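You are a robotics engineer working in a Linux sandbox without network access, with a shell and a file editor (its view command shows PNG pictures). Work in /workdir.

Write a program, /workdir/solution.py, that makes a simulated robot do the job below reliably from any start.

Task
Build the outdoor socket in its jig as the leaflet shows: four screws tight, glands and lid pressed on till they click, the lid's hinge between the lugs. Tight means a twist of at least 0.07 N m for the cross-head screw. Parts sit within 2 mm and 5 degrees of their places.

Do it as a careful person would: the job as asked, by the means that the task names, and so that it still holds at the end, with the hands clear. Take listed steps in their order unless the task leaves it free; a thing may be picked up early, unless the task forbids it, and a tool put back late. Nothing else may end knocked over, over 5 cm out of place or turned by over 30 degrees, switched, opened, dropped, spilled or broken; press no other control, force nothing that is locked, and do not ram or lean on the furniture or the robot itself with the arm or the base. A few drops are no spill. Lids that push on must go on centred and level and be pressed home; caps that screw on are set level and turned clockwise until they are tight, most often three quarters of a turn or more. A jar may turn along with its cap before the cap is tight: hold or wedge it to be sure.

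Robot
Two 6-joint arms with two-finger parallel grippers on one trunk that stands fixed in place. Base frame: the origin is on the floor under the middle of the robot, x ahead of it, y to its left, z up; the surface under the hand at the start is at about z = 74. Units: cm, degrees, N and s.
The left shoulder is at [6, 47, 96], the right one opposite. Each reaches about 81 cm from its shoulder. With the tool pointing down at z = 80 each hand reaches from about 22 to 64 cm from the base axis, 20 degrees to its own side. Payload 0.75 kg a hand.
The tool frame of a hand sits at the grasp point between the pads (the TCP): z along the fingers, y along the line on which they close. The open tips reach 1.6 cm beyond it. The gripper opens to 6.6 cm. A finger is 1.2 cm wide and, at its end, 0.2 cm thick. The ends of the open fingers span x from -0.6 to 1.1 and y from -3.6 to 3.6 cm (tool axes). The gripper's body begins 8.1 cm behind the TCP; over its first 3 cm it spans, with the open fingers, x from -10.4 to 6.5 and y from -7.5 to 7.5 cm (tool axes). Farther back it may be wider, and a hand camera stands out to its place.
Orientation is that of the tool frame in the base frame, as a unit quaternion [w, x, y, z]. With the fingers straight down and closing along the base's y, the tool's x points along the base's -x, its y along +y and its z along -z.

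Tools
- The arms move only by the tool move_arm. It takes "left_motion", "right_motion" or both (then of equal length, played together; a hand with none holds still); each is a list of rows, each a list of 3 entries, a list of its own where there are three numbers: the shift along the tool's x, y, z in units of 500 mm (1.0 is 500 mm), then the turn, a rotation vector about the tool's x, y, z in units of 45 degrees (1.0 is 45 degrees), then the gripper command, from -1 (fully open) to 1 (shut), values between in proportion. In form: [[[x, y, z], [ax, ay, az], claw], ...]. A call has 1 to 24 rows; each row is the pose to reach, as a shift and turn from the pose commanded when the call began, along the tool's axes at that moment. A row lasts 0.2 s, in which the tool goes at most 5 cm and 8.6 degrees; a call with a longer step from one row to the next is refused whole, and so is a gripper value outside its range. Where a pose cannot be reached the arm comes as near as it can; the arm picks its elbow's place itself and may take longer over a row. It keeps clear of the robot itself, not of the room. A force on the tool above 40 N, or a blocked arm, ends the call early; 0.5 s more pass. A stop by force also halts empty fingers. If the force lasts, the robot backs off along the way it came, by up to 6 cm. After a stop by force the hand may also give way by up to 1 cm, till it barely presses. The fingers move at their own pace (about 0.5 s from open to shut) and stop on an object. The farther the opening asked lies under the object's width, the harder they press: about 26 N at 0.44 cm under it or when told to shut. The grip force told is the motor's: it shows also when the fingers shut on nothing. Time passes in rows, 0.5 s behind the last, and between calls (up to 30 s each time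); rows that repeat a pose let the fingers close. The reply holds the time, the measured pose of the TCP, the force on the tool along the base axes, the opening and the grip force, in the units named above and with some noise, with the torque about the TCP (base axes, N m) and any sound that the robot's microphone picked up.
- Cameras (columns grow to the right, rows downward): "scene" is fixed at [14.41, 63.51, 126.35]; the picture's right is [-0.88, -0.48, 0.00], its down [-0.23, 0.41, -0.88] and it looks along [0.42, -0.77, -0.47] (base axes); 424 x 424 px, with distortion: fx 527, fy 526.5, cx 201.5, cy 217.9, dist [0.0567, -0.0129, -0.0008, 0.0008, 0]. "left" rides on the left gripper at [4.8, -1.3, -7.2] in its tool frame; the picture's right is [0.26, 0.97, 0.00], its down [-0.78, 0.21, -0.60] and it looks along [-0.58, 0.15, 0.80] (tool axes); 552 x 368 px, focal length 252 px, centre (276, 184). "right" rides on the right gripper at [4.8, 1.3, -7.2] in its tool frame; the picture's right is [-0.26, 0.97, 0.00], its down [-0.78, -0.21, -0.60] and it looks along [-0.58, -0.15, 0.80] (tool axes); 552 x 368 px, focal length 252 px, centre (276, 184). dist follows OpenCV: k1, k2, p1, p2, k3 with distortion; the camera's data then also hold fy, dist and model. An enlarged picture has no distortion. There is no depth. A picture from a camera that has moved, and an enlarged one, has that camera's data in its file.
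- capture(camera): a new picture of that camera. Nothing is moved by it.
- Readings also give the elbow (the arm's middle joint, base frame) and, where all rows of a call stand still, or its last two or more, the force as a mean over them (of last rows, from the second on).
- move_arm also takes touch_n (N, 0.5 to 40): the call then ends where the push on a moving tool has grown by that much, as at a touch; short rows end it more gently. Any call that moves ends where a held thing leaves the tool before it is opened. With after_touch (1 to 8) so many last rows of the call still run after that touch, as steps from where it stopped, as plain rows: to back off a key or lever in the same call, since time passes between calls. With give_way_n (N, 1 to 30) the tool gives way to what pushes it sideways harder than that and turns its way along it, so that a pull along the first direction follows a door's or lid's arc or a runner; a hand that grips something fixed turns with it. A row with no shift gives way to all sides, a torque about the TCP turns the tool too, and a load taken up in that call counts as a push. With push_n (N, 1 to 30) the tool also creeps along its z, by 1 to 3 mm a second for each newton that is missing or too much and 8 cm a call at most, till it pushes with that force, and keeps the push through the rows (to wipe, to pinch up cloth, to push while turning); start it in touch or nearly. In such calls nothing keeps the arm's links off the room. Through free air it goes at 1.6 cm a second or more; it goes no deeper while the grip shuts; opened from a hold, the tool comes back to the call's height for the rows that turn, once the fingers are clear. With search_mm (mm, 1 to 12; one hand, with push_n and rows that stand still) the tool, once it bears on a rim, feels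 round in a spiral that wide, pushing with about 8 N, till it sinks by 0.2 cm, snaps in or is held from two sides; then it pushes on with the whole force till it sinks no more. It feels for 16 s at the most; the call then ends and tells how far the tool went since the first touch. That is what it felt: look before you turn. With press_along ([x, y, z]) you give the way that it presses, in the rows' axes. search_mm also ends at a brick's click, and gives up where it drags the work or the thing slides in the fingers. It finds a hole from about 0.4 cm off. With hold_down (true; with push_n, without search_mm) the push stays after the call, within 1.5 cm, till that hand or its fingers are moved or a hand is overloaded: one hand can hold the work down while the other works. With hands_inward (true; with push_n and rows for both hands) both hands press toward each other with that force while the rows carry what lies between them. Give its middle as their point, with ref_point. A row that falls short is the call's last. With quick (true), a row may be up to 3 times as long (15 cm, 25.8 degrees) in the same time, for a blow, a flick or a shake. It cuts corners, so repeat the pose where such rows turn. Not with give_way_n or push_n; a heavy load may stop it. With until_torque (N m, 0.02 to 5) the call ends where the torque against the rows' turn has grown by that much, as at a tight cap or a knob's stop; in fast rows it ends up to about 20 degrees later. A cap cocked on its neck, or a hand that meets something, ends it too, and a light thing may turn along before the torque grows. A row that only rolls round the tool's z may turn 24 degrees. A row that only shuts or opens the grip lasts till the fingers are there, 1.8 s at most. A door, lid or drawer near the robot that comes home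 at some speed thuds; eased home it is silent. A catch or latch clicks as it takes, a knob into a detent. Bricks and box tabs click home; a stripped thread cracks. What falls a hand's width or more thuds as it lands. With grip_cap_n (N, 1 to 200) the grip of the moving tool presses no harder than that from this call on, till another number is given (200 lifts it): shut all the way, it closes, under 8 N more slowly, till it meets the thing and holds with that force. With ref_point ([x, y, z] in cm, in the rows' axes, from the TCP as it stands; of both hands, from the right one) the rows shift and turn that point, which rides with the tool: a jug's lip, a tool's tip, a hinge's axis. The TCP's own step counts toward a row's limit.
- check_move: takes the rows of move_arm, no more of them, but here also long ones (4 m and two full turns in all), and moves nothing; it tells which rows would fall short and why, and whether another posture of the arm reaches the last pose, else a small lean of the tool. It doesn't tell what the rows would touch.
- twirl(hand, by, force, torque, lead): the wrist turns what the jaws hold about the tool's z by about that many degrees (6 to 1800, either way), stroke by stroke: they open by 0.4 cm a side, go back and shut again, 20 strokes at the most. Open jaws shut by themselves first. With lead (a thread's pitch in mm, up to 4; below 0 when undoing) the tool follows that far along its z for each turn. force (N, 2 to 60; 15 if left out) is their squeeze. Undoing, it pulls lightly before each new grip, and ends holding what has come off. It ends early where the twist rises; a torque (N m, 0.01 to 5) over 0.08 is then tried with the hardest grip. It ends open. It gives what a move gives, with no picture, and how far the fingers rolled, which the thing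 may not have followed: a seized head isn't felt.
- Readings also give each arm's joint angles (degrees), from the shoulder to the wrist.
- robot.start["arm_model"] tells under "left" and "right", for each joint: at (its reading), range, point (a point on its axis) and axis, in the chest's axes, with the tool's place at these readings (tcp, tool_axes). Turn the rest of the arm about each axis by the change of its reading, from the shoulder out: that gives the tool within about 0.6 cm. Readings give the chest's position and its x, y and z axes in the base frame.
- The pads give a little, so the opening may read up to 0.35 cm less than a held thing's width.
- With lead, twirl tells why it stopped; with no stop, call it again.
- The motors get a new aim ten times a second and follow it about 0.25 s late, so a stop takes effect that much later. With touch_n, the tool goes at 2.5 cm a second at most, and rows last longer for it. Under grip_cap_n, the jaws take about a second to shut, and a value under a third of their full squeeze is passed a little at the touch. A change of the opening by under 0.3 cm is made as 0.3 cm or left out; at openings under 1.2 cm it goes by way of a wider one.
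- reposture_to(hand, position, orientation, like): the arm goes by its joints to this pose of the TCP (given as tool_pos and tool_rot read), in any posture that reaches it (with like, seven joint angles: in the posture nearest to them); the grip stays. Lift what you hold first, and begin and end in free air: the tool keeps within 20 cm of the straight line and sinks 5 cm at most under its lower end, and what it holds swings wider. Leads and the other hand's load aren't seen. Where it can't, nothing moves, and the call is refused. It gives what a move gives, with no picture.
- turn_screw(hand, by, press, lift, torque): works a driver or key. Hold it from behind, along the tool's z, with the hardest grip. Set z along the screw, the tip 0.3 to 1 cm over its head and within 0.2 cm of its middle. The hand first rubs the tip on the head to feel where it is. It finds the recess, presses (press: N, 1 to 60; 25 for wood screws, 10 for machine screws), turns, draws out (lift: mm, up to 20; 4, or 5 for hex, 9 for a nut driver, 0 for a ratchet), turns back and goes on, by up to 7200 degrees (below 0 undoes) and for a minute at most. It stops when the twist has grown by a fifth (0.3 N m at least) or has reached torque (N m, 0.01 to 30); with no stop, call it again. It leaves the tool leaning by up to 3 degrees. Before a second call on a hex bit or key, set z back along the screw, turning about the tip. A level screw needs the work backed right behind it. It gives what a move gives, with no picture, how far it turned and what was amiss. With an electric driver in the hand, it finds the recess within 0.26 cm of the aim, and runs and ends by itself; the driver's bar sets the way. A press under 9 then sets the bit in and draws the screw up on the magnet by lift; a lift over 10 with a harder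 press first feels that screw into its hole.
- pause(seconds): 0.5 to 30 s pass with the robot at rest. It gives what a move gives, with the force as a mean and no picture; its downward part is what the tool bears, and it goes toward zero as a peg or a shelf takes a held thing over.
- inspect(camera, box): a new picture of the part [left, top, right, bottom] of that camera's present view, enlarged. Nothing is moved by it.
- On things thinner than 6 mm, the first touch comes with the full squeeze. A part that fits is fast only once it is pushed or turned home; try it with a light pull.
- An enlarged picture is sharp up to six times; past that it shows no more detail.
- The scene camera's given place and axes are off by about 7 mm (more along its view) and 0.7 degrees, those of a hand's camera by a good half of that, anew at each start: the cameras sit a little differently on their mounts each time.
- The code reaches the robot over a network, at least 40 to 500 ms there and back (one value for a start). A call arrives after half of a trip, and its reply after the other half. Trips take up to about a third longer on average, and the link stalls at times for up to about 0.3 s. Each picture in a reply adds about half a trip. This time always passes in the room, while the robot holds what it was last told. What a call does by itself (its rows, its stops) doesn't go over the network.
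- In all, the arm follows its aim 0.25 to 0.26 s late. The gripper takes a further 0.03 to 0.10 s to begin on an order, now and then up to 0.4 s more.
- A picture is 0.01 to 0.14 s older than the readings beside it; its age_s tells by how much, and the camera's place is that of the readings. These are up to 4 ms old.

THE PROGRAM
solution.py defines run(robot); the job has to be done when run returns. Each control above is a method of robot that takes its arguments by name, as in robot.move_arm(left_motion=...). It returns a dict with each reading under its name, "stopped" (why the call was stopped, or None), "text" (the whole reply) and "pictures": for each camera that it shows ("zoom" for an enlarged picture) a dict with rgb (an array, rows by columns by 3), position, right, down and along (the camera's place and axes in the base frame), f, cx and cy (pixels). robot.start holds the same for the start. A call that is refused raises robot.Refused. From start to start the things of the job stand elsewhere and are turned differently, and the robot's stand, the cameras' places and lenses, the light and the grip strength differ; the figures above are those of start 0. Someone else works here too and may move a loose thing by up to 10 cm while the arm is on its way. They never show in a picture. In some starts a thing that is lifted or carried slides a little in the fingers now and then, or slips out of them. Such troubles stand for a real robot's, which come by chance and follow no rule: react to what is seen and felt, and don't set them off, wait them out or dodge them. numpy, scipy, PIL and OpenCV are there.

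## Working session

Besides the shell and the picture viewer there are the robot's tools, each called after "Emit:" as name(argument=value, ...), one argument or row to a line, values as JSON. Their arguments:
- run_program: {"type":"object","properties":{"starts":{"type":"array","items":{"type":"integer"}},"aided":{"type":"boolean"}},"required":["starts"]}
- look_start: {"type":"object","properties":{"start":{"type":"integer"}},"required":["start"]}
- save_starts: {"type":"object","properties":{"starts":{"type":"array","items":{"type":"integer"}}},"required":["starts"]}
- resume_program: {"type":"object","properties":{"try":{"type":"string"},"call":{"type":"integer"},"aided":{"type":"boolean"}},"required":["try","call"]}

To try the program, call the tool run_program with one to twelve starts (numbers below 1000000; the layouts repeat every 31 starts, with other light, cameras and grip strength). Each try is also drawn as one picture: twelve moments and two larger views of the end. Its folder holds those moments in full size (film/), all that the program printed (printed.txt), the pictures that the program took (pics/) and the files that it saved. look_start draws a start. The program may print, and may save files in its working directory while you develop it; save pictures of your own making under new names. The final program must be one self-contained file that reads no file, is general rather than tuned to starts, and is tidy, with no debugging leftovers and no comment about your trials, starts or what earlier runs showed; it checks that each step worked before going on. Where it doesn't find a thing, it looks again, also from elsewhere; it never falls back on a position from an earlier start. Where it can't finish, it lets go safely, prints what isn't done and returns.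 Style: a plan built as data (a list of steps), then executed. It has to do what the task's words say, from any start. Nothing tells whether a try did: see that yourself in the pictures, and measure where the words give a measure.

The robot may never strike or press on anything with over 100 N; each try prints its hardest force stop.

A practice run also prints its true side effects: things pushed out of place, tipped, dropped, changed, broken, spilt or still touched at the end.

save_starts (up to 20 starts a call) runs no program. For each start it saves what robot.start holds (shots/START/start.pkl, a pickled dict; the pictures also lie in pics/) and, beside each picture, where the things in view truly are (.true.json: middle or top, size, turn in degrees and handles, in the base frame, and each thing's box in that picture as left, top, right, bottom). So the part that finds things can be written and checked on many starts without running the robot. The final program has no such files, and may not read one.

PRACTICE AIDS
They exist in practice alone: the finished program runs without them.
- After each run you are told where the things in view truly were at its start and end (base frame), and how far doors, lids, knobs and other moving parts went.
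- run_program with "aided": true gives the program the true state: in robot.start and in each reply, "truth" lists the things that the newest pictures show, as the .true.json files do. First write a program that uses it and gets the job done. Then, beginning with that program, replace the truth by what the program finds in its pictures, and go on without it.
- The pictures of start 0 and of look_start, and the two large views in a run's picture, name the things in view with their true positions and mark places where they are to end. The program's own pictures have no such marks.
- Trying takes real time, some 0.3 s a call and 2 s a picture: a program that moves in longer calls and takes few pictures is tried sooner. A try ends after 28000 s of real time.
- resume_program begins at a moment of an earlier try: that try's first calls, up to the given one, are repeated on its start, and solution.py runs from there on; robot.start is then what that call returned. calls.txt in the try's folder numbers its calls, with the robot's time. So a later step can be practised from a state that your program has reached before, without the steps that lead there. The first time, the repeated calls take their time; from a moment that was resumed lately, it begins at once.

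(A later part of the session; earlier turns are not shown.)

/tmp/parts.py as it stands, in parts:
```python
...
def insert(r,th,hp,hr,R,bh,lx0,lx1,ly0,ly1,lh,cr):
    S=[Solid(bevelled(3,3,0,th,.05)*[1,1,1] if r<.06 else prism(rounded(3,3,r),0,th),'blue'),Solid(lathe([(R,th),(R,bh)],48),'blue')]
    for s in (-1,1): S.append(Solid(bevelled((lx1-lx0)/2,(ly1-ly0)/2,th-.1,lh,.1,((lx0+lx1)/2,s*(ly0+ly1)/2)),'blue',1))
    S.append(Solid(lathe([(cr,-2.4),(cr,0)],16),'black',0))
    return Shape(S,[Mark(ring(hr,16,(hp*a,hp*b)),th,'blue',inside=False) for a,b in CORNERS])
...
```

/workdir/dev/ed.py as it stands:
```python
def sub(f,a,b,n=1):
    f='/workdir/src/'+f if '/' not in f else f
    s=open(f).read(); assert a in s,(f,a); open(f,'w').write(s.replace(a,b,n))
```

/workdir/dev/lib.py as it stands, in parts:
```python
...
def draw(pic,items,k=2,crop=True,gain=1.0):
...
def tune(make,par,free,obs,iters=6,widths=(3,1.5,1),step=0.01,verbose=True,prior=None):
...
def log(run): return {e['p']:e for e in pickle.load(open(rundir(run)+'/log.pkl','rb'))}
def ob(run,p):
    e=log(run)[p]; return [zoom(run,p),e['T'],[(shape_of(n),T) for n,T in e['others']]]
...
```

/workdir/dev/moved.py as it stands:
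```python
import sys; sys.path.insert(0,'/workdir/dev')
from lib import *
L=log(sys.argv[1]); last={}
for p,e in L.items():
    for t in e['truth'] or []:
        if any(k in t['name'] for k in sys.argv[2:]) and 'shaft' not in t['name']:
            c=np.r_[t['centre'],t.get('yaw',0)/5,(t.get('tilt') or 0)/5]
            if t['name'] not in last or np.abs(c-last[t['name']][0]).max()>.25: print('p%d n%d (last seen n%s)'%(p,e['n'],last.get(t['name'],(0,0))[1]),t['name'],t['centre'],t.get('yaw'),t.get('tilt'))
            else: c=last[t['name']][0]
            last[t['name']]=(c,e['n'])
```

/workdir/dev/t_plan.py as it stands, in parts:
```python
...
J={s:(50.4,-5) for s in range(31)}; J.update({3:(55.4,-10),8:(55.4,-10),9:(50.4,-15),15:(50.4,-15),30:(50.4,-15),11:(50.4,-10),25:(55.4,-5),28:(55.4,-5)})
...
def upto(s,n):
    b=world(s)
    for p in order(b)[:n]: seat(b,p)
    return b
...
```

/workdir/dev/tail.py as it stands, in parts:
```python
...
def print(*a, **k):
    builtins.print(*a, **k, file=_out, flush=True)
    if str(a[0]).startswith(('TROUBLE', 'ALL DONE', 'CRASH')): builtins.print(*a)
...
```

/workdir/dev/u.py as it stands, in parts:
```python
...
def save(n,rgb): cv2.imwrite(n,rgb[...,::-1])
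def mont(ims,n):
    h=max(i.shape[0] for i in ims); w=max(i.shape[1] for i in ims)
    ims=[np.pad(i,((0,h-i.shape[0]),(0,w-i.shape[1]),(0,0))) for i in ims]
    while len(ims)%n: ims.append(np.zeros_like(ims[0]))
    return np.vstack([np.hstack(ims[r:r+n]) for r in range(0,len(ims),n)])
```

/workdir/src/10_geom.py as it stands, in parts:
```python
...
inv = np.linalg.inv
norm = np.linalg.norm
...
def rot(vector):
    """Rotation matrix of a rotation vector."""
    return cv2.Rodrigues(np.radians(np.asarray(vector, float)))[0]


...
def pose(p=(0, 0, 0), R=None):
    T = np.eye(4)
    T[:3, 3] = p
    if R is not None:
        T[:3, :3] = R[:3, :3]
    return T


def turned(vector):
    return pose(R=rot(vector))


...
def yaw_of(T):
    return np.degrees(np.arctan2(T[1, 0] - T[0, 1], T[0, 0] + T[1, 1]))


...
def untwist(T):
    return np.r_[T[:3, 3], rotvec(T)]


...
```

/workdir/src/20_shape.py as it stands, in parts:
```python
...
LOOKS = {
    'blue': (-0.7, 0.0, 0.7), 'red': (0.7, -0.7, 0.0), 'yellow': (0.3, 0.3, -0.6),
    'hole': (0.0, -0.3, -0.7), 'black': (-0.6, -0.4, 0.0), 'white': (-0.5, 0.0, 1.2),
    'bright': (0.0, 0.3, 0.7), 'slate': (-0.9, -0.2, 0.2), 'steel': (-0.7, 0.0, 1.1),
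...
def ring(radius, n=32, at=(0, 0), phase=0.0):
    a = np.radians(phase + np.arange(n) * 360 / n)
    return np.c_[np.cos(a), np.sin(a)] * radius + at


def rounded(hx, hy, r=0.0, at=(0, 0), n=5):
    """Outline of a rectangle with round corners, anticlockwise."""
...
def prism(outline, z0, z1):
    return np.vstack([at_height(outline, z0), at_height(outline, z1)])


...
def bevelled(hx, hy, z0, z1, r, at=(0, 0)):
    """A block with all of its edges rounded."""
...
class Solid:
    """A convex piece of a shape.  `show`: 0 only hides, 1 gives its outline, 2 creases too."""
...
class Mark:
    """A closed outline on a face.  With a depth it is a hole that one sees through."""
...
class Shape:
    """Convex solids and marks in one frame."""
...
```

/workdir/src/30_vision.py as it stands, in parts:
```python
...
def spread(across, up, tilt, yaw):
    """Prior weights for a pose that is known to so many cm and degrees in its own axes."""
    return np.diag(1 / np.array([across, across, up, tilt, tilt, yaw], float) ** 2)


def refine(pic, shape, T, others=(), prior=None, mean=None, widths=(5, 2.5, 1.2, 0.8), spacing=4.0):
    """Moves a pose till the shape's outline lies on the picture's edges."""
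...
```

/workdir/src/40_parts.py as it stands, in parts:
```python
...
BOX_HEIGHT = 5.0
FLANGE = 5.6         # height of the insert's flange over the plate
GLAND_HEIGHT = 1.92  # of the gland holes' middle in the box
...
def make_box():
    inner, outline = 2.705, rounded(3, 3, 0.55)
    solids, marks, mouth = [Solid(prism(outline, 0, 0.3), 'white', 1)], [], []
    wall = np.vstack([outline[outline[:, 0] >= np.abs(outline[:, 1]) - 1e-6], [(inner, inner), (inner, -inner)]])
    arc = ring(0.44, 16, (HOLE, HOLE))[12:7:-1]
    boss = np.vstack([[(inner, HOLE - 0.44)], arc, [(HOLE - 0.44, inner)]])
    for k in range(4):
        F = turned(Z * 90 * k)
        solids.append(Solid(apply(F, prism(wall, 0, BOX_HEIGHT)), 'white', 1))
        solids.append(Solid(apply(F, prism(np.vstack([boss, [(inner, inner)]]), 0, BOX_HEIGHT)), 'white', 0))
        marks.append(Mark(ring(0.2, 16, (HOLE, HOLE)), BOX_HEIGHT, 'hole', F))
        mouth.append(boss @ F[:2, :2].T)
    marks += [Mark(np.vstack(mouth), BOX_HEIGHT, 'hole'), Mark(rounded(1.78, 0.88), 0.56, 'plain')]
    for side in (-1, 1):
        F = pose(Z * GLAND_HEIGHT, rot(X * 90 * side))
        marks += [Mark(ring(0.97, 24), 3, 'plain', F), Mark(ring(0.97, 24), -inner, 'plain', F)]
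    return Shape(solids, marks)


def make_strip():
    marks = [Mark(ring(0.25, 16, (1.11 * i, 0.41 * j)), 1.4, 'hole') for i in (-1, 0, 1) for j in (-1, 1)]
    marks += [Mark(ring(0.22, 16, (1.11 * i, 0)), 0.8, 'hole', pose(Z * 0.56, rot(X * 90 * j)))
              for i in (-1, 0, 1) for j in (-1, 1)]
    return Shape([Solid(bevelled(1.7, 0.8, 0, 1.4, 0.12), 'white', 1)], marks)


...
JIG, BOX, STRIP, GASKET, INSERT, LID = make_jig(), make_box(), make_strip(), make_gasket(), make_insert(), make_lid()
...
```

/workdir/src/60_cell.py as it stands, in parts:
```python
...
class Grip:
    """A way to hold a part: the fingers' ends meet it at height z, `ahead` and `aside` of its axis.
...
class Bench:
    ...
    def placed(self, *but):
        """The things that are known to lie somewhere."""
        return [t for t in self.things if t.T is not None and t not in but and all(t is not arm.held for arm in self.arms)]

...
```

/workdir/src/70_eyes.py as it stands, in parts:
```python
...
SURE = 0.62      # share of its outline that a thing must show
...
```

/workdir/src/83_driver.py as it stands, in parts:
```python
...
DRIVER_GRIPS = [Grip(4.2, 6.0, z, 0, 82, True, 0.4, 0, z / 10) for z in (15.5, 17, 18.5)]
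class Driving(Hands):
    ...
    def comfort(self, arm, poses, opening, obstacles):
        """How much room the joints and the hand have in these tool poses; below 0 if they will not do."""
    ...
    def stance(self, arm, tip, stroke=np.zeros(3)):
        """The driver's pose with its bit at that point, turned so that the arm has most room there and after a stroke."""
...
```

View /tmp/a.png

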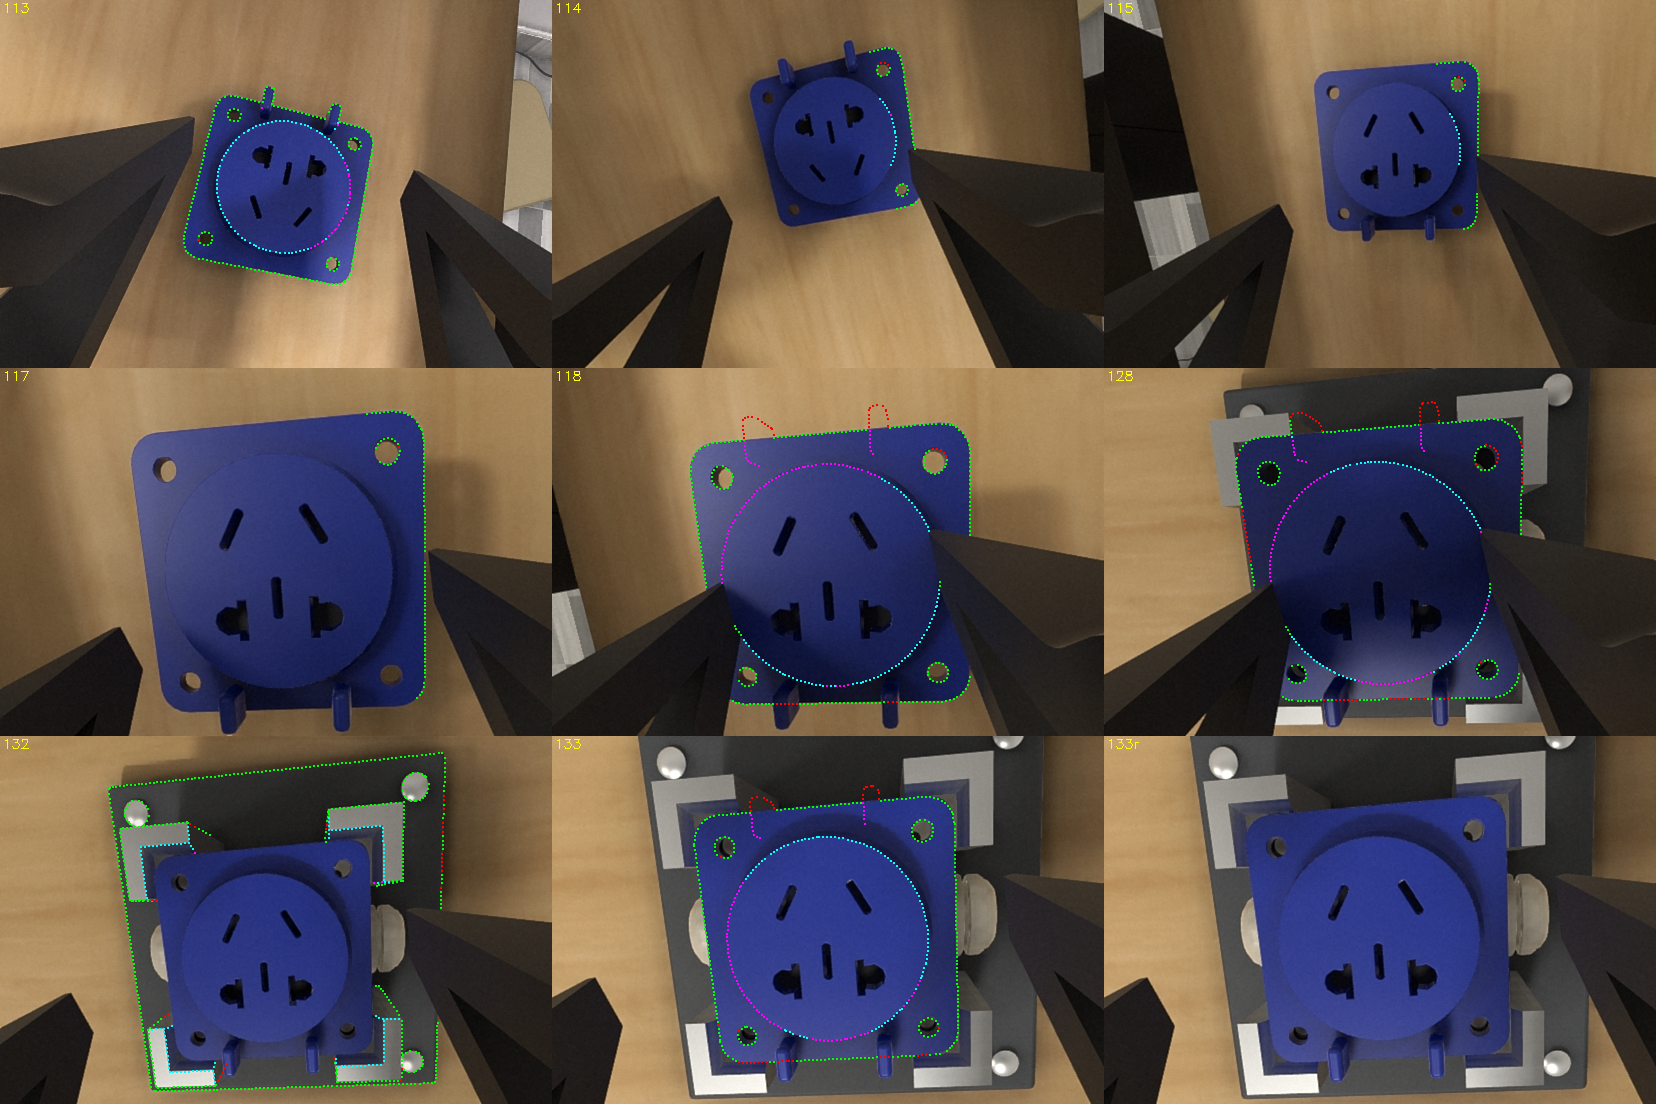

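```bash
cd /workdir && export OMP_NUM_THREADS=1 OPENBLAS_NUM_THREADS=1 && cat > dev/t_drv.py <<'E'
import sys; sys.path.insert(0,'/workdir/dev')
from t_plan import *
for s in range(31):
    b=upto(s,10); d=b.driver; out='%2d drv %s yaw %4.0f jig %s'%(s,d.T[:2,3].round(0),yaw_of(d.T),J[s])
    for h,lean in ((0,82),(0,72),(0,62),(0,90),(90,82),(-90,82)):
        r=[]
        for z in (15.5,17,18.5):
            g=Grip(4.2,6.0,z,h,lean,True,0.4,0,0); T=d.T@g.T
            r.append(b.comfort(b.right,[T,T@pose(-Z*7),pose(Z*8.5)@T],6.0,b.placed(d)))
        out+=' | %d/%d %.1f'%(h,lean,max(r))
    g=DRIVER_GRIPS[0]; a=b.right; a.held,a.grip,a.width=d,inv(g.T),4.1; r=[]
    for sc in b.screws:
        T=b.stance(a,sc.T[:3,3]); r.append((int(yaw_of(T)),round(b.comfort(a,[pose(Z*k)@T@g.T for k in (5,0)],4.1,b.placed()),1)))
    print(out,[(x,float(y)) for x,y in r])
E
python3 dev/t_drv.py; sed -n 104,135p runs/050_start29/dev.txt | cut -c1-170
```

```text
 0 drv [ 60. -20.] yaw   -7 jig (50.4, -5) | 0/82 2.9 | 0/72 3.0 | 0/62 3.0 | 0/90 2.0 | 90/82 -1.6 | -90/82 -9.0 [(0, 3.0), (0, 3.0), (0, 3.0), (0, 3.0)]
 1 drv [ 60. -21.] yaw   -3 jig (50.4, -5) | 0/82 2.9 | 0/72 3.0 | 0/62 2.5 | 0/90 2.9 | 90/82 -1.6 | -90/82 -9.0 [(0, 3.0), (0, 3.0), (0, 3.0), (0, 3.0)]
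 2 drv [ 61. -18.] yaw  -14 jig (50.4, -5) | 0/82 2.8 | 0/72 3.0 | 0/62 3.0 | 0/90 1.0 | 90/82 -1.6 | -90/82 -9.0 [(0, 3.0), (0, 3.0), (0, 3.0), (0, 3.0)]
 3 drv [ 65. -31.] yaw   -3 jig (55.4, -10) | 0/82 2.8 | 0/72 1.7 | 0/62 1.1 | 0/90 2.9 | 90/82 -1.6 | -90/82 -9.0 [(0, 3.0), (0, 3.0), (0, 3.0), (0, 3.0)]
 4 drv [ 60. -19.] yaw    2 jig (50.4, -5) | 0/82 2.9 | 0/72 2.6 | 0/62 2.1 | 0/90 2.9 | 90/82 -1.6 | -90/82 -9.0 [(0, 3.0), (0, 3.0), (0, 3.0), (0, 3.0)]
 5 drv [ 60. -24.] yaw    1 jig (50.4, -5) | 0/82 2.9 | 0/72 2.4 | 0/62 1.7 | 0/90 2.9 | 90/82 -1.6 | -90/82 -9.0 [(0, 3.0), (0, 3.0), (0, 3.0), (0, 3.0)]
 6 drv [ 65. -25.] yaw  -30 jig (50.4, -5) | 0/82 2.9 | 0/72 3.0 | 0/62 3.0 | 0/90 2.9 | 90/82 -1.6 | -90/82 -9.0 [(0, 3.0), (0, 3.0), (0, 3.0), (0, 3.0)]
 7 drv [ 60. -25.] yaw   22 jig (50.4, -5) | 0/82 -9.0 | 0/72 -9.0 | 0/62 -9.0 | 0/90 -9.0 | 90/82 -9.0 | -90/82 -9.0 [(0, 3.0), (0, 3.0), (0, 3.0), (0, 3.0)]
 8 drv [ 64. -22.] yaw   14 jig (55.4, -10) | 0/82 0.5 | 0/72 0.5 | 0/62 -0.3 | 0/90 1.1 | 90/82 -9.0 | -90/82 -9.0 [(0, 3.0), (0, 3.0), (0, 3.0), (0, 3.0)]
 9 drv [ 58. -33.] yaw    2 jig (50.4, -15) | 0/82 1.1 | 0/72 1.4 | 0/62 0.4 | 0/90 1.3 | 90/82 -1.6 | -90/82 -9.0 [(0, 3.0), (0, 3.0), (0, 3.0), (0, 3.0)]
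10 drv [ 61. -21.] yaw   -6 jig (50.4, -5) | 0/82 2.9 | 0/72 3.0 | 0/62 2.8 | 0/90 2.9 | 90/82 -1.6 | -90/82 -9.0 [(0, 3.0), (0, 3.0), (0, 3.0), (0, 3.0)]
11 drv [ 62. -28.] yaw    0 jig (50.4, -10) | 0/82 2.9 | 0/72 1.9 | 0/62 1.2 | 0/90 2.9 | 90/82 -1.6 | -90/82 -9.0 [(0, 3.0), (0, 3.0), (0, 3.0), (0, 3.0)]
12 drv [ 60. -22.] yaw   -6 jig (50.4, -5) | 0/82 2.9 | 0/72 3.0 | 0/62 2.8 | 0/90 2.9 | 90/82 -1.6 | -90/82 -9.0 [(0, 3.0), (0, 3.0), (0, 3.0), (0, 3.0)]
13 drv [ 61. -19.] yaw    0 jig (50.4, -5) | 0/82 2.9 | 0/72 2.7 | 0/62 2.2 | 0/90 2.9 | 90/82 -1.6 | -90/82 -9.0 [(0, 3.0), (0, 3.0), (0, 3.0), (0, 3.0)]
14 drv [ 62. -20.] yaw    1 jig (50.4, -5) | 0/82 2.9 | 0/72 2.4 | 0/62 1.9 | 0/90 2.9 | 90/82 -1.6 | -90/82 -9.0 [(0, 3.0), (0, 3.0), (0, 3.0), (0, 3.0)]
15 drv [ 58. -29.] yaw    1 jig (50.4, -15) | 0/82 1.9 | 0/72 2.1 | 0/62 1.1 | 0/90 2.0 | 90/82 -1.6 | -90/82 -9.0 [(0, 3.0), (0, 3.0), (0, 3.0), (0, 3.0)]
16 drv [ 59. -23.] yaw   12 jig (50.4, -5) | 0/82 2.3 | 0/72 1.3 | 0/62 0.3 | 0/90 1.8 | 90/82 -1.6 | -90/82 -9.0 [(0, 3.0), (0, 3.0), (0, 3.0), (0, 3.0)]
17 drv [ 63. -25.] yaw  -20 jig (50.4, -5) | 0/82 2.9 | 0/72 3.0 | 0/62 3.0 | 0/90 2.5 | 90/82 -1.6 | -90/82 -9.0 [(0, 3.0), (0, 3.0), (0, 3.0), (0, 3.0)]
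18 drv [ 60. -21.] yaw    2 jig (50.4, -5) | 0/82 2.9 | 0/72 2.4 | 0/62 1.9 | 0/90 2.9 | 90/82 -1.6 | -90/82 -9.0 [(0, 3.0), (0, 3.0), (0, 3.0), (0, 3.0)]
19 drv [ 60. -22.] yaw    4 jig (50.4, -5) | 0/82 2.9 | 0/72 2.1 | 0/62 1.5 | 0/90 2.9 | 90/82 -1.6 | -90/82 -9.0 [(0, 3.0), (0, 3.0), (0, 3.0), (0, 3.0)]
20 drv [ 61. -24.] yaw    0 jig (50.4, -5) | 0/82 2.9 | 0/72 2.4 | 0/62 1.8 | 0/90 2.9 | 90/82 -1.6 | -90/82 -9.0 [(0, 3.0), (0, 3.0), (0, 3.0), (0, 3.0)]
21 drv [ 58. -20.] yaw    3 jig (50.4, -5) | 0/82 2.9 | 0/72 2.6 | 0/62 1.9 | 0/90 2.9 | 90/82 -1.6 | -90/82 -9.0 [(0, 3.0), (0, 3.0), (0, 3.0), (0, 3.0)]
22 drv [ 60. -20.] yaw   -9 jig (50.4, -5) | 0/82 2.9 | 0/72 3.0 | 0/62 3.0 | 0/90 1.8 | 90/82 -1.6 | -90/82 -9.0 [(0, 3.0), (0, 3.0), (0, 3.0), (0, 3.0)]
23 drv [ 59. -20.] yaw   12 jig (50.4, -5) | 0/82 2.8 | 0/72 1.5 | 0/62 0.7 | 0/90 2.3 | 90/82 -1.6 | -90/82 -9.0 [(0, 3.0), (0, 3.0), (0, 3.0), (0, 3.0)]
24 drv [ 58. -21.] yaw   -1 jig (50.4, -5) | 0/82 2.9 | 0/72 2.9 | 0/62 2.4 | 0/90 2.9 | 90/82 -1.6 | -90/82 -9.0 [(0, 3.0), (0, 3.0), (0, 3.0), (0, 3.0)]
25 drv [ 62. -26.] yaw   -1 jig (55.4, -5) | 0/82 2.9 | 0/72 2.1 | 0/62 1.5 | 0/90 2.9 | 90/82 -1.6 | -90/82 -9.0 [(0, 3.0), (0, 3.0), (0, 3.0), (0, 3.0)]
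26 drv [ 60. -24.] yaw    6 jig (50.4, -5) | 0/82 2.7 | 0/72 1.7 | 0/62 1.0 | 0/90 2.7 | 90/82 -1.6 | -90/82 -9.0 [(0, 3.0), (0, 3.0), (0, 3.0), (0, 3.0)]
27 drv [ 59. -21.] yaw   16 jig (50.4, -5) | 0/82 1.7 | 0/72 1.0 | 0/62 -0.1 | 0/90 1.3 | 90/82 -9.0 | -90/82 -9.0 [(0, 3.0), (0, 3.0), (0, 3.0), (0, 3.0)]
28 drv [ 66. -23.] yaw   -3 jig (55.4, -5) | 0/82 2.9 | 0/72 2.4 | 0/62 1.9 | 0/90 2.9 | 90/82 -1.6 | -90/82 -9.0 [(0, 3.0), (0, 3.0), (0, 3.0), (0, 3.0)]
29 drv [ 60. -26.] yaw   20 jig (50.4, -5) | 0/82 -9.0 | 0/72 -9.0 | 0/62 -1.4 | 0/90 -9.0 | 90/82 -9.0 | -90/82 -9.0 [(0, 3.0), (0, 3.0), (0, 3.0), (0, 3.0)]
30 drv [ 61. -31.] yaw    2 jig (50.4, -15) | 0/82 2.2 | 0/72 1.6 | 0/62 0.6 | 0/90 2.1 | 90/82 -1.6 | -90/82 -9.0 [(0, 3.0), (0, 3.0), (0, 3.0), (0, 3.0)]
MARK s3 call 171 clock 246.8
STEP 3 lay the terminal strip into its pocket
[171] plan None
[171] plan None
[171] plan None
[171] plan None
[171] clearing (array([61.24, -3.22, 74.  ]), array([61.24,  7.78, 74.  ]))
[172] jaws (6.0, 6.0)
  [176 p56] r sees electric driver 0.89 n263 reach 3.5 d [-0.75 -0.01 -0.99] [-0.3  2.   1.9]
TROUBLE in 3 lay the terminal strip into its pocket : the right arm cannot go straight to where it should
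[176] plan None
[176] plan None
[176] plan None
[176] plan None
[176] clearing (array([61.24, -3.22, 74.  ]), array([61.24,  7.78, 74.  ]))
[177] jaws (6.0, 6.0)
CRASH olution.py", line 1638, in fetch
    self.make_way(part)
    ~~~~~~~~~~~~~^^^^^^
  File "solution.py", line 1661, in make_way
    self.rake(part)
    ~~~~~~~~~^^^^^^
  File "solution.py", line 1599, in rake
    arm = self.holder(self.driver) or self.take_driver()
                                      ~~~~~~~~~~~~~~~~^^
  File "solution.py", line 1546, in take_driver
    self.travel(arm, arm.solve(poses(grip)[1], arm.solve(poses(grip)[0])))
    ~~~~~~~~~~~^^^^^^^^^^^^^^^^^^^^^^^^^^^^^^^^^^^^^^^^^^^^^^^^^^^^^^^^^^^
  File "solution.py", line 1105, in travel
    goal = arm.solve(T) if T.ndim == 2 else T
                           ^^^^^^
AttributeError: 'NoneType' object has no attribute 'ndim'
```

```bash
cd /workdir && export OMP_NUM_THREADS=1 OPENBLAS_NUM_THREADS=1 && sed -n 40,62p runs/050_start29/dev.txt | cut -c1-170; python3 dev/moved.py 050_start29 box; grep -n -i "slid\|slip\|moved" runs/050_start29/calls.txt | head; cat > /tmp/t.py <<'E'
import sys; sys.path.insert(0,'/workdir/dev')
from lib import *
import collections
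S=collections.defaultdict(list)
for r in ('050_start1','050_start17','050_start21','050_start26','050_start29','050_start3'):
    for p,e in log(r).items():
        if abs(e['reach']-0.2)<1e-6 or abs(e['reach']-0.3)<1e-6 or abs(e['reach']-.8)<1e-6: S[e['name'][:5]].append(e['score'])
for k,v in S.items(): print(k,np.sort(v).round(2))
E
python3 /tmp/t.py
```

```text
   feel left -0.43 short -0.13 [ 0.43  0.09 -0.13] [-1.8  2.   4.5]
[63] jaws (6.6, 6.6)
  [65 p26] l sees box 0.93 n668 reach 3.1 d [ 0.23  0.08 -0.21] [-0.3 -2.2 82.2]
[65] plan ('box', (False,), 'right', 22, array([ 0. , -0.8,  3.9]), 'F', array([50.46, -4.58]), -180, array([ 0.  ,  0.37, -0.93]), True)
[66] jaws (6.6, 6.6)
  [72 p27] r sees box 0.96 n538 reach 3.3 d [-0.75 -0.35 -0.16] [ 0.6 -1.1 82.7]
[72] pick (False, 6.6, None)
[72] plan ('box', (False,), 'right', 22, array([-0.8,  0. ,  3.9]), 'F', array([50.46, -4.58]), -180, array([ 0.37, -0.  , -0.93]), True)
[73] jaws (6.6, 6.6)
  [76 p28] r sees box 0.95 n716 reach 1.4 d [ 0.02  0.04 -0.  ] [ 0.4 -0.2  0. ]
  [78 p29] r sees box 0.89 n864 reach 0.4 d [ 0.01  0.05 -0.04] [ 0.   0.  -0.1]
[83] settle (array([0.07, 0.06, 0.02]), array([-0.12, -0.17,  0.01]))
[85] jaws (0, 5.96)
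  [87 p30] r sees box 0.73 n898 reach 0.3 d [-0.03  0.06  0.  ] [-0.2  0.4  0.8]
[87] pick (True, 5.96, array([-0.01,  0.04, -0.01,  0.48,  0.17,  0.77]))
  [89] STOPPED stopped in row 6 (right hand): the held thing left the tool; the commanded pose is now the measured one
TROUBLE in 2 set the box into the jig : the box slipped out of the fingers
  [93 p32] r sees jig 0.78 n290 reach 3.3 d [-0.49 -0.44 -0.21] [-0.9  2.  -0.1]
  [97 p34] r sees jig 0.65 n805 reach 2.7 d [ 0.14 -0.38 -0.15] [-0.6 -1.6  0.2]
  [101 p36] l sees jig 0.92 n262 reach 3.7 d [0.07 0.36 0.28] [-0.3  0.5  0. ]
  [105 p38] l sees jig 0.76 n552 reach 2.8 d [-0.66 -0.69  0.23] [-0.4  0.6 -0.1]
  [109 p40] r sees jig 0.74 n826 reach 3.2 d [-0.23  0.33  0.06] [ 0.7  0.1 -0. ]
  [115 p42] l sees jig 0.74 n914 reach 3.3 d [ 0.44  0.06 -0.22] [-0.1 -0.5  0.3]
p5 n15 (last seen n0) large socket box [42.3, 18.9, 76.5] 1.0 0
p24 n51 (last seen n43) large socket box [42.3, 19.0, 79.5] 1.0 0
p25 n54 (last seen n51) large socket box [28.4, -6.9, 79.2] -15.0 1
p26 n65 (last seen n54) large socket box [29.0, -7.1, 76.5] -14.0 0
p30 n87 (last seen n78) large socket box [29.1, -7.1, 79.4] -13.0 0
p32 n93 (last seen n87) large socket box [31.0, -5.7, 76.5] -13.0 0
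p48 n135 (last seen n128) large socket box [31.0, -5.7, 79.3] -12.0 0
p49 n139 (last seen n135) large socket box [48.5, -5.1, 87.8] 90.0 1
p50 n142 (last seen n139) large socket box [50.1, -4.8, 85.1] 90.0 0
p52 n148 (last seen n143) large socket box [50.4, -5.1, 83.9] 90.0 1
p54 n170 (last seen n149) large socket box [50.5, -4.9, 77.9] 90.0 0
box [0.66 0.67 0.67 0.69 0.7  0.71 0.71 0.71 0.72 0.72 0.72 0.72 0.73 0.73 0.74 0.74 0.76 0.78 0.8  0.8  0.82 0.87 0.87]
termi [0.5  0.66 0.69 0.7  0.71 0.71 0.71 0.72 0.72 0.72 0.73 0.76 0.77 0.79 0.79 0.8  0.82 0.82 0.83 0.83 0.86 0.86 0.87 0.89 0.9  0.9  0.91 0.91 0.93 0.94 0.94 0.95 0.95 0.95 0.96]
right [0.5  0.51 0.52 0.52 0.52 0.71 0.74 0.79 0.87]
left  [0.42 0.51 0.52 0.53 0.54 0.56 0.56 0.6  0.83 0.84]
gaske [0.76 0.78 0.83 0.87 0.87 0.9  0.93 0.94 0.98 1.   1.   1.   1.   1.   1.  ]
inser [0.64 0.68 0.72 0.72 0.72 0.74 0.78 0.86 0.89 0.89 0.9  0.9  0.92 0.94]
screw [0.82 0.82 0.83 0.83 0.83 0.84 0.84 0.84 0.85 0.86 0.87 0.89 0.89 0.89 0.89 0.89 0.9  0.9  0.91 0.91 0.92 0.92 0.94 0.95 0.95 0.95 0.96 0.96 0.97 0.97 0.97 0.97 0.98 0.98 0.98 0.98 0.98 0.98 0.98
 1.  ]
elect [0.78 0.78 0.8  0.84 0.85 0.86 0.87 0.87 0.87 0.88 0.89 0.89 0.89 0.89 0.9  0.9  0.9  0.9  0.91 0.91 0.91]
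```

```bash
cd /workdir && export OMP_NUM_THREADS=1 OPENBLAS_NUM_THREADS=1
cat > /tmp/ed1.py <<'E'
import sys; sys.path.insert(0,'/workdir/dev')
from ed import sub
sub('src/20_shape.py',"""'yellow': (0.3, 0.3, -0.6),
""","""'yellow': (0.3, 0.3, -0.6), 'brass': (0.7, 0.0, -0.7),
""")
sub('src/40_parts.py',"""    marks += [Mark(np.vstack(mouth), BOX_HEIGHT, 'hole'), Mark(rounded(1.78, 0.88), 0.56, 'plain')]
""","""    solids.append(Solid(prism(rounded(2.0, 1.11), 0, POCKET), 'white', 0))
    marks += [Mark(np.vstack(mouth), BOX_HEIGHT, 'hole')] + [Mark(rounded(*r), POCKET, 'plain') for r in ((2.0, 1.11), (1.74, 0.82))]
""")
sub('src/40_parts.py',"""FLANGE = 5.6 ""","""POCKET = 0.76        # height of the rim of the pocket in the box
FLANGE = 5.6 """)
sub('src/40_parts.py',"1.4, 'hole') for i","1.4, 'brass') for i")
sub('src/40_parts.py',"0.8, 'hole', pose(Z * 0.56","0.8, 'brass', pose(Z * 0.56")
E
cat dev/ed.py; python3 /tmp/ed1.py; cat > /tmp/t.py <<'E'
import sys; sys.path.insert(0,'/workdir/dev')
from lib import *
for r in ('050_start1','050_start17','050_start21','050_start26','050_start29','050_start3'):
    out=r
    for p,e in log(r).items():
        if e['name']=='terminal strip' and (e['reach']<.21 or abs(e['reach']-.6)<1e-6):
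            pic,T,o=ob(r,p); f=refine(pic,STRIP,T,o,spread(.2,.2,3,3),None,(5,3,2.5),3); out+=' | %d %.2f>%.2f'%(p,e['score'],f.score)+(' %s'%untwist(inv(T)@f.T).round(2) if e['reach']>.5 else '')
    print(out)
for r in ('050_start1','050_start17','050_start21','050_start26','050_start29','050_start3'):
    out=r
    for p,e in log(r).items():
        if e['name']=='box' and (e['reach']>.5):
            pic,T,o=ob(r,p); fine=max(0.028*pic.f/T[2,3],1.2)
            f=[refine(pic,BOX,T@turned(Z*a),o,e['prior'],None,(2*fine,fine),3) for a in (0,90)]; out+=' | %d %.0f/%.0f'%(p,f[0].evidence,f[1].evidence)
    print(out)
E
python3 /tmp/t.py
```

```text
def sub(f,a,b,n=1):
    f='/workdir/src/'+f if '/' not in f else f
    s=open(f).read(); assert a in s,(f,a); open(f,'w').write(s.replace(a,b,n))
050_start1 | 60 0.93>0.93 | 66 0.77>0.89 | 68 0.71>0.86 | 70 0.71>0.86 | 75 0.94>0.99 [-0.03 -0.01 -0.05  0.26  0.67 -0.03]
050_start17 | 41 0.66>0.89 | 43 0.90>0.96 | 45 0.91>0.96 | 47 0.76>0.95 | 49 0.72>0.94 | 51 0.71>0.83 | 54 0.94>0.95 [ 0.03 -0.   -0.06  0.01 -1.02  0.04]
050_start21 | 39 0.87>0.87 | 46 0.95>0.96 | 48 0.94>0.96 | 50 0.95>0.96 | 52 0.72>0.94 | 54 0.73>0.94 | 57 0.94>0.95 [ 0.02 -0.01 -0.02  0.28 -0.52  0.19]
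050_start26 | 33 0.90>0.91 | 40 0.96>0.96 | 42 0.95>0.96 | 44 0.94>0.96 | 46 0.72>0.90 | 49 0.92>0.95 [-0.02 -0.01  0.   -0.3   0.81  0.01]
050_start29
050_start3 | 30 0.89>0.91 | 32 0.86>0.90 | 34 0.86>0.90 | 36 0.70>0.86 | 38 0.69>0.84 | 41 0.95>0.95 [ 0.03 -0.01 -0.04 -0.02 -0.96  0.06]
050_start1 | 13 499/411 | 27 430/325 | 28 550/404 | 33 402/297 | 34 358/247 | 45 320/168
050_start17 | 7 469/344 | 27 339/238 | 36 338/183
050_start21 | 7 384/304 | 18 331/241 | 27 328/179
050_start26 | 9 566/444 | 18 348/232 | 28 412/272
050_start29 | 8 25/-3 | 15 542/451 | 22 397/240 | 26 297/402 | 27 347/247 | 28 430/320 | 45 601/485 | 46 351/252 | 55 402/256
050_start3 | 7 575/475 | 16 307/217 | 25 371/212
```

```bash
cd /workdir && export OMP_NUM_THREADS=1 OPENBLAS_NUM_THREADS=1 && cat > /tmp/t.py <<'E'
import sys; sys.path.insert(0,'/workdir/dev')
from lib import *
ims=[]
for r,p in (('050_start17',54),('050_start3',41)):
    pic,T,o=ob(r,p); B=[t for s,t in o if s is BOX][0]; e=log(r)[p]
    print([ (t['centre'],t.get('tilt'),t['size']) for t in e['truth'] if 'strip' in t['name']])
    T0=e['T'].copy(); S=inv(e['cam'])@e['guesses'][0]
    f=refine(pic,STRIP,S,o,spread(.2,.01,.1,3),None,(5,3,2.5),3); print(f.score,untwist(inv(S)@f.T))
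    ims+=[draw(pic,[(STRIP,f.T)]+o,2,gain=1.5)]
    f=refine(pic,STRIP,T,o,spread(.2,.2,3,3),None,(5,3,2.5),3);  print(f.score,untwist(inv(S)@f.T))
    ims+=[draw(pic,[(STRIP,f.T)]+o,2,gain=1.5)]
save('/tmp/a.png',mont(ims,4))
E
python3 /tmp/t.py
```

```text
[([50.3, -5.0, 76.4], 0, [3.4, 1.6, 1.4])]
0.9511046598683232 [ 0.029 -0.027 -0.004  0.004  0.009  0.281]
0.9545943072032029 [ 0.146 -0.064 -0.247 -0.456 -2.783  0.492]
[([55.4, -10.0, 76.4], 0, [3.4, 1.6, 1.4])]
0.9401535247005678 [-0.004  0.031 -0.003  0.003  0.005 -0.069]
0.948868972918271 [ 0.107 -0.014 -0.228 -0.595 -2.985  0.186]
```

View /tmp/a.png

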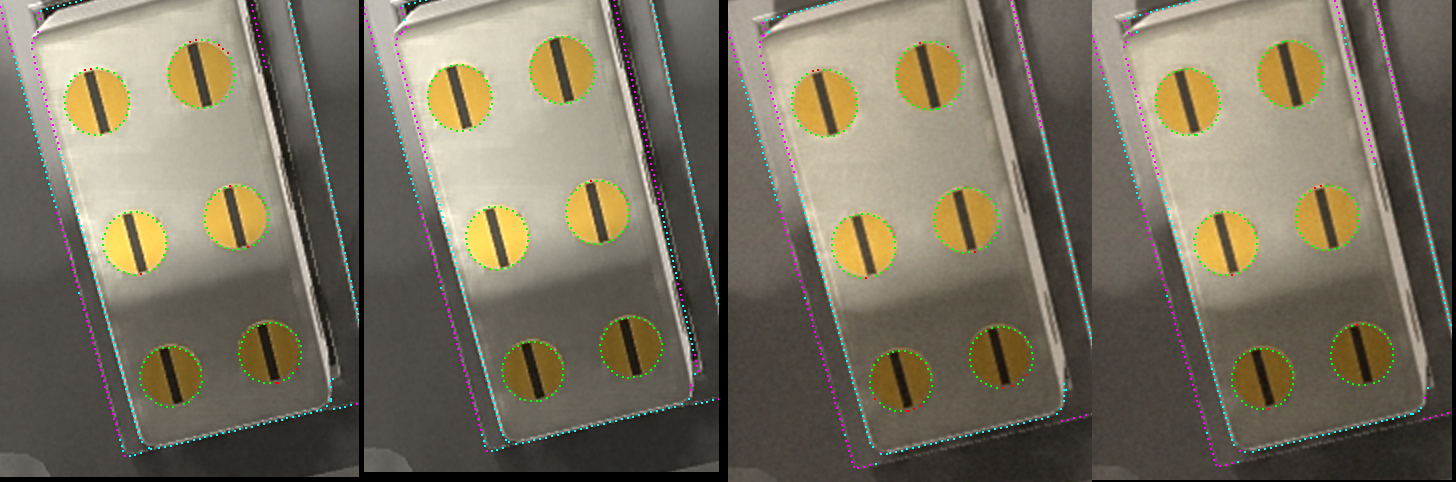

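```bash
cd /workdir && export OMP_NUM_THREADS=1 OPENBLAS_NUM_THREADS=1 && cat > /tmp/t.py <<'E'
import sys; sys.path.insert(0,'/workdir/dev')
from lib import *
obs=[]
for r in ('050_start1','050_start17','050_start21','050_start26','050_start29','050_start3'):
    L=log(r); ps=[p for p,e in L.items() if e['name']=='terminal strip' and e['count' if 0 else 'score']>.75]
    seen=[]
    for p in ps:
        T=L[p]['T']
        if all(norm(untwist(inv(T)@s)/(1,1,1,3,3,3))>1.5 for s in seen): seen.append(T); obs.append(ob(r,p))
print(len(obs))
def mk(sx,sy,r,z,bv,r2,z2,y2):
    marks = [Mark(ring(r, 16, (sx * i, sy * j)), z, 'brass') for i in (-1, 0, 1) for j in (-1, 1)]
    marks += [Mark(ring(r2, 16, (sx * i, 0)), y2, 'brass', pose(Z * z2, rot(X * 90 * j))) for i in (-1, 0, 1) for j in (-1, 1)]
    return Shape([Solid(bevelled(1.7, 0.8, 0, 1.4, bv), 'white', 1)], marks)
p=tune(mk,dict(sx=1.11,sy=.41,r=.25,z=1.4,bv=.12,r2=.22,z2=.56,y2=.8),['sx','sy','r','z','bv','r2','z2','y2'],obs,iters=8,widths=(2,1.5,1.2))
sh=mk(**p)
for r,p in (('050_start17',54),('050_start3',41)):
    pic,T,o=ob(r,p); e=log(r)[p]; S=inv(e['cam'])@e['guesses'][0]
    f=refine(pic,sh,S,o,spread(.2,.2,3,3),None,(5,3,2.5),3);  print(f.score,untwist(inv(S)@f.T))
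E
python3 /tmp/t.py
```

```text
34
{'sx': 1.101, 'sy': 0.401, 'r': 0.244, 'z': 1.426, 'bv': 0.125, 'r2': 0.22, 'z2': 0.603, 'y2': 0.811} 
 sd [0.001 0.    0.    0.003 0.002 0.003 0.015 0.006] 
 scores [0.87 0.86 0.94 0.99 0.91 0.99 0.96 0.78 0.97 0.96 0.97 0.82 0.68 0.93 0.93 0.91 0.97 0.99 0.98 0.99 0.9  0.92 0.97 0.98 0.89 0.98 0.98 0.94 0.94 0.9  1.   1.   0.97 0.93]
0.9532016825356691 [ 0.059 -0.036 -0.057 -0.189 -0.998  0.325]
0.9471987872778019 [ 0.029  0.014 -0.046 -0.584 -1.256  0.025]
```

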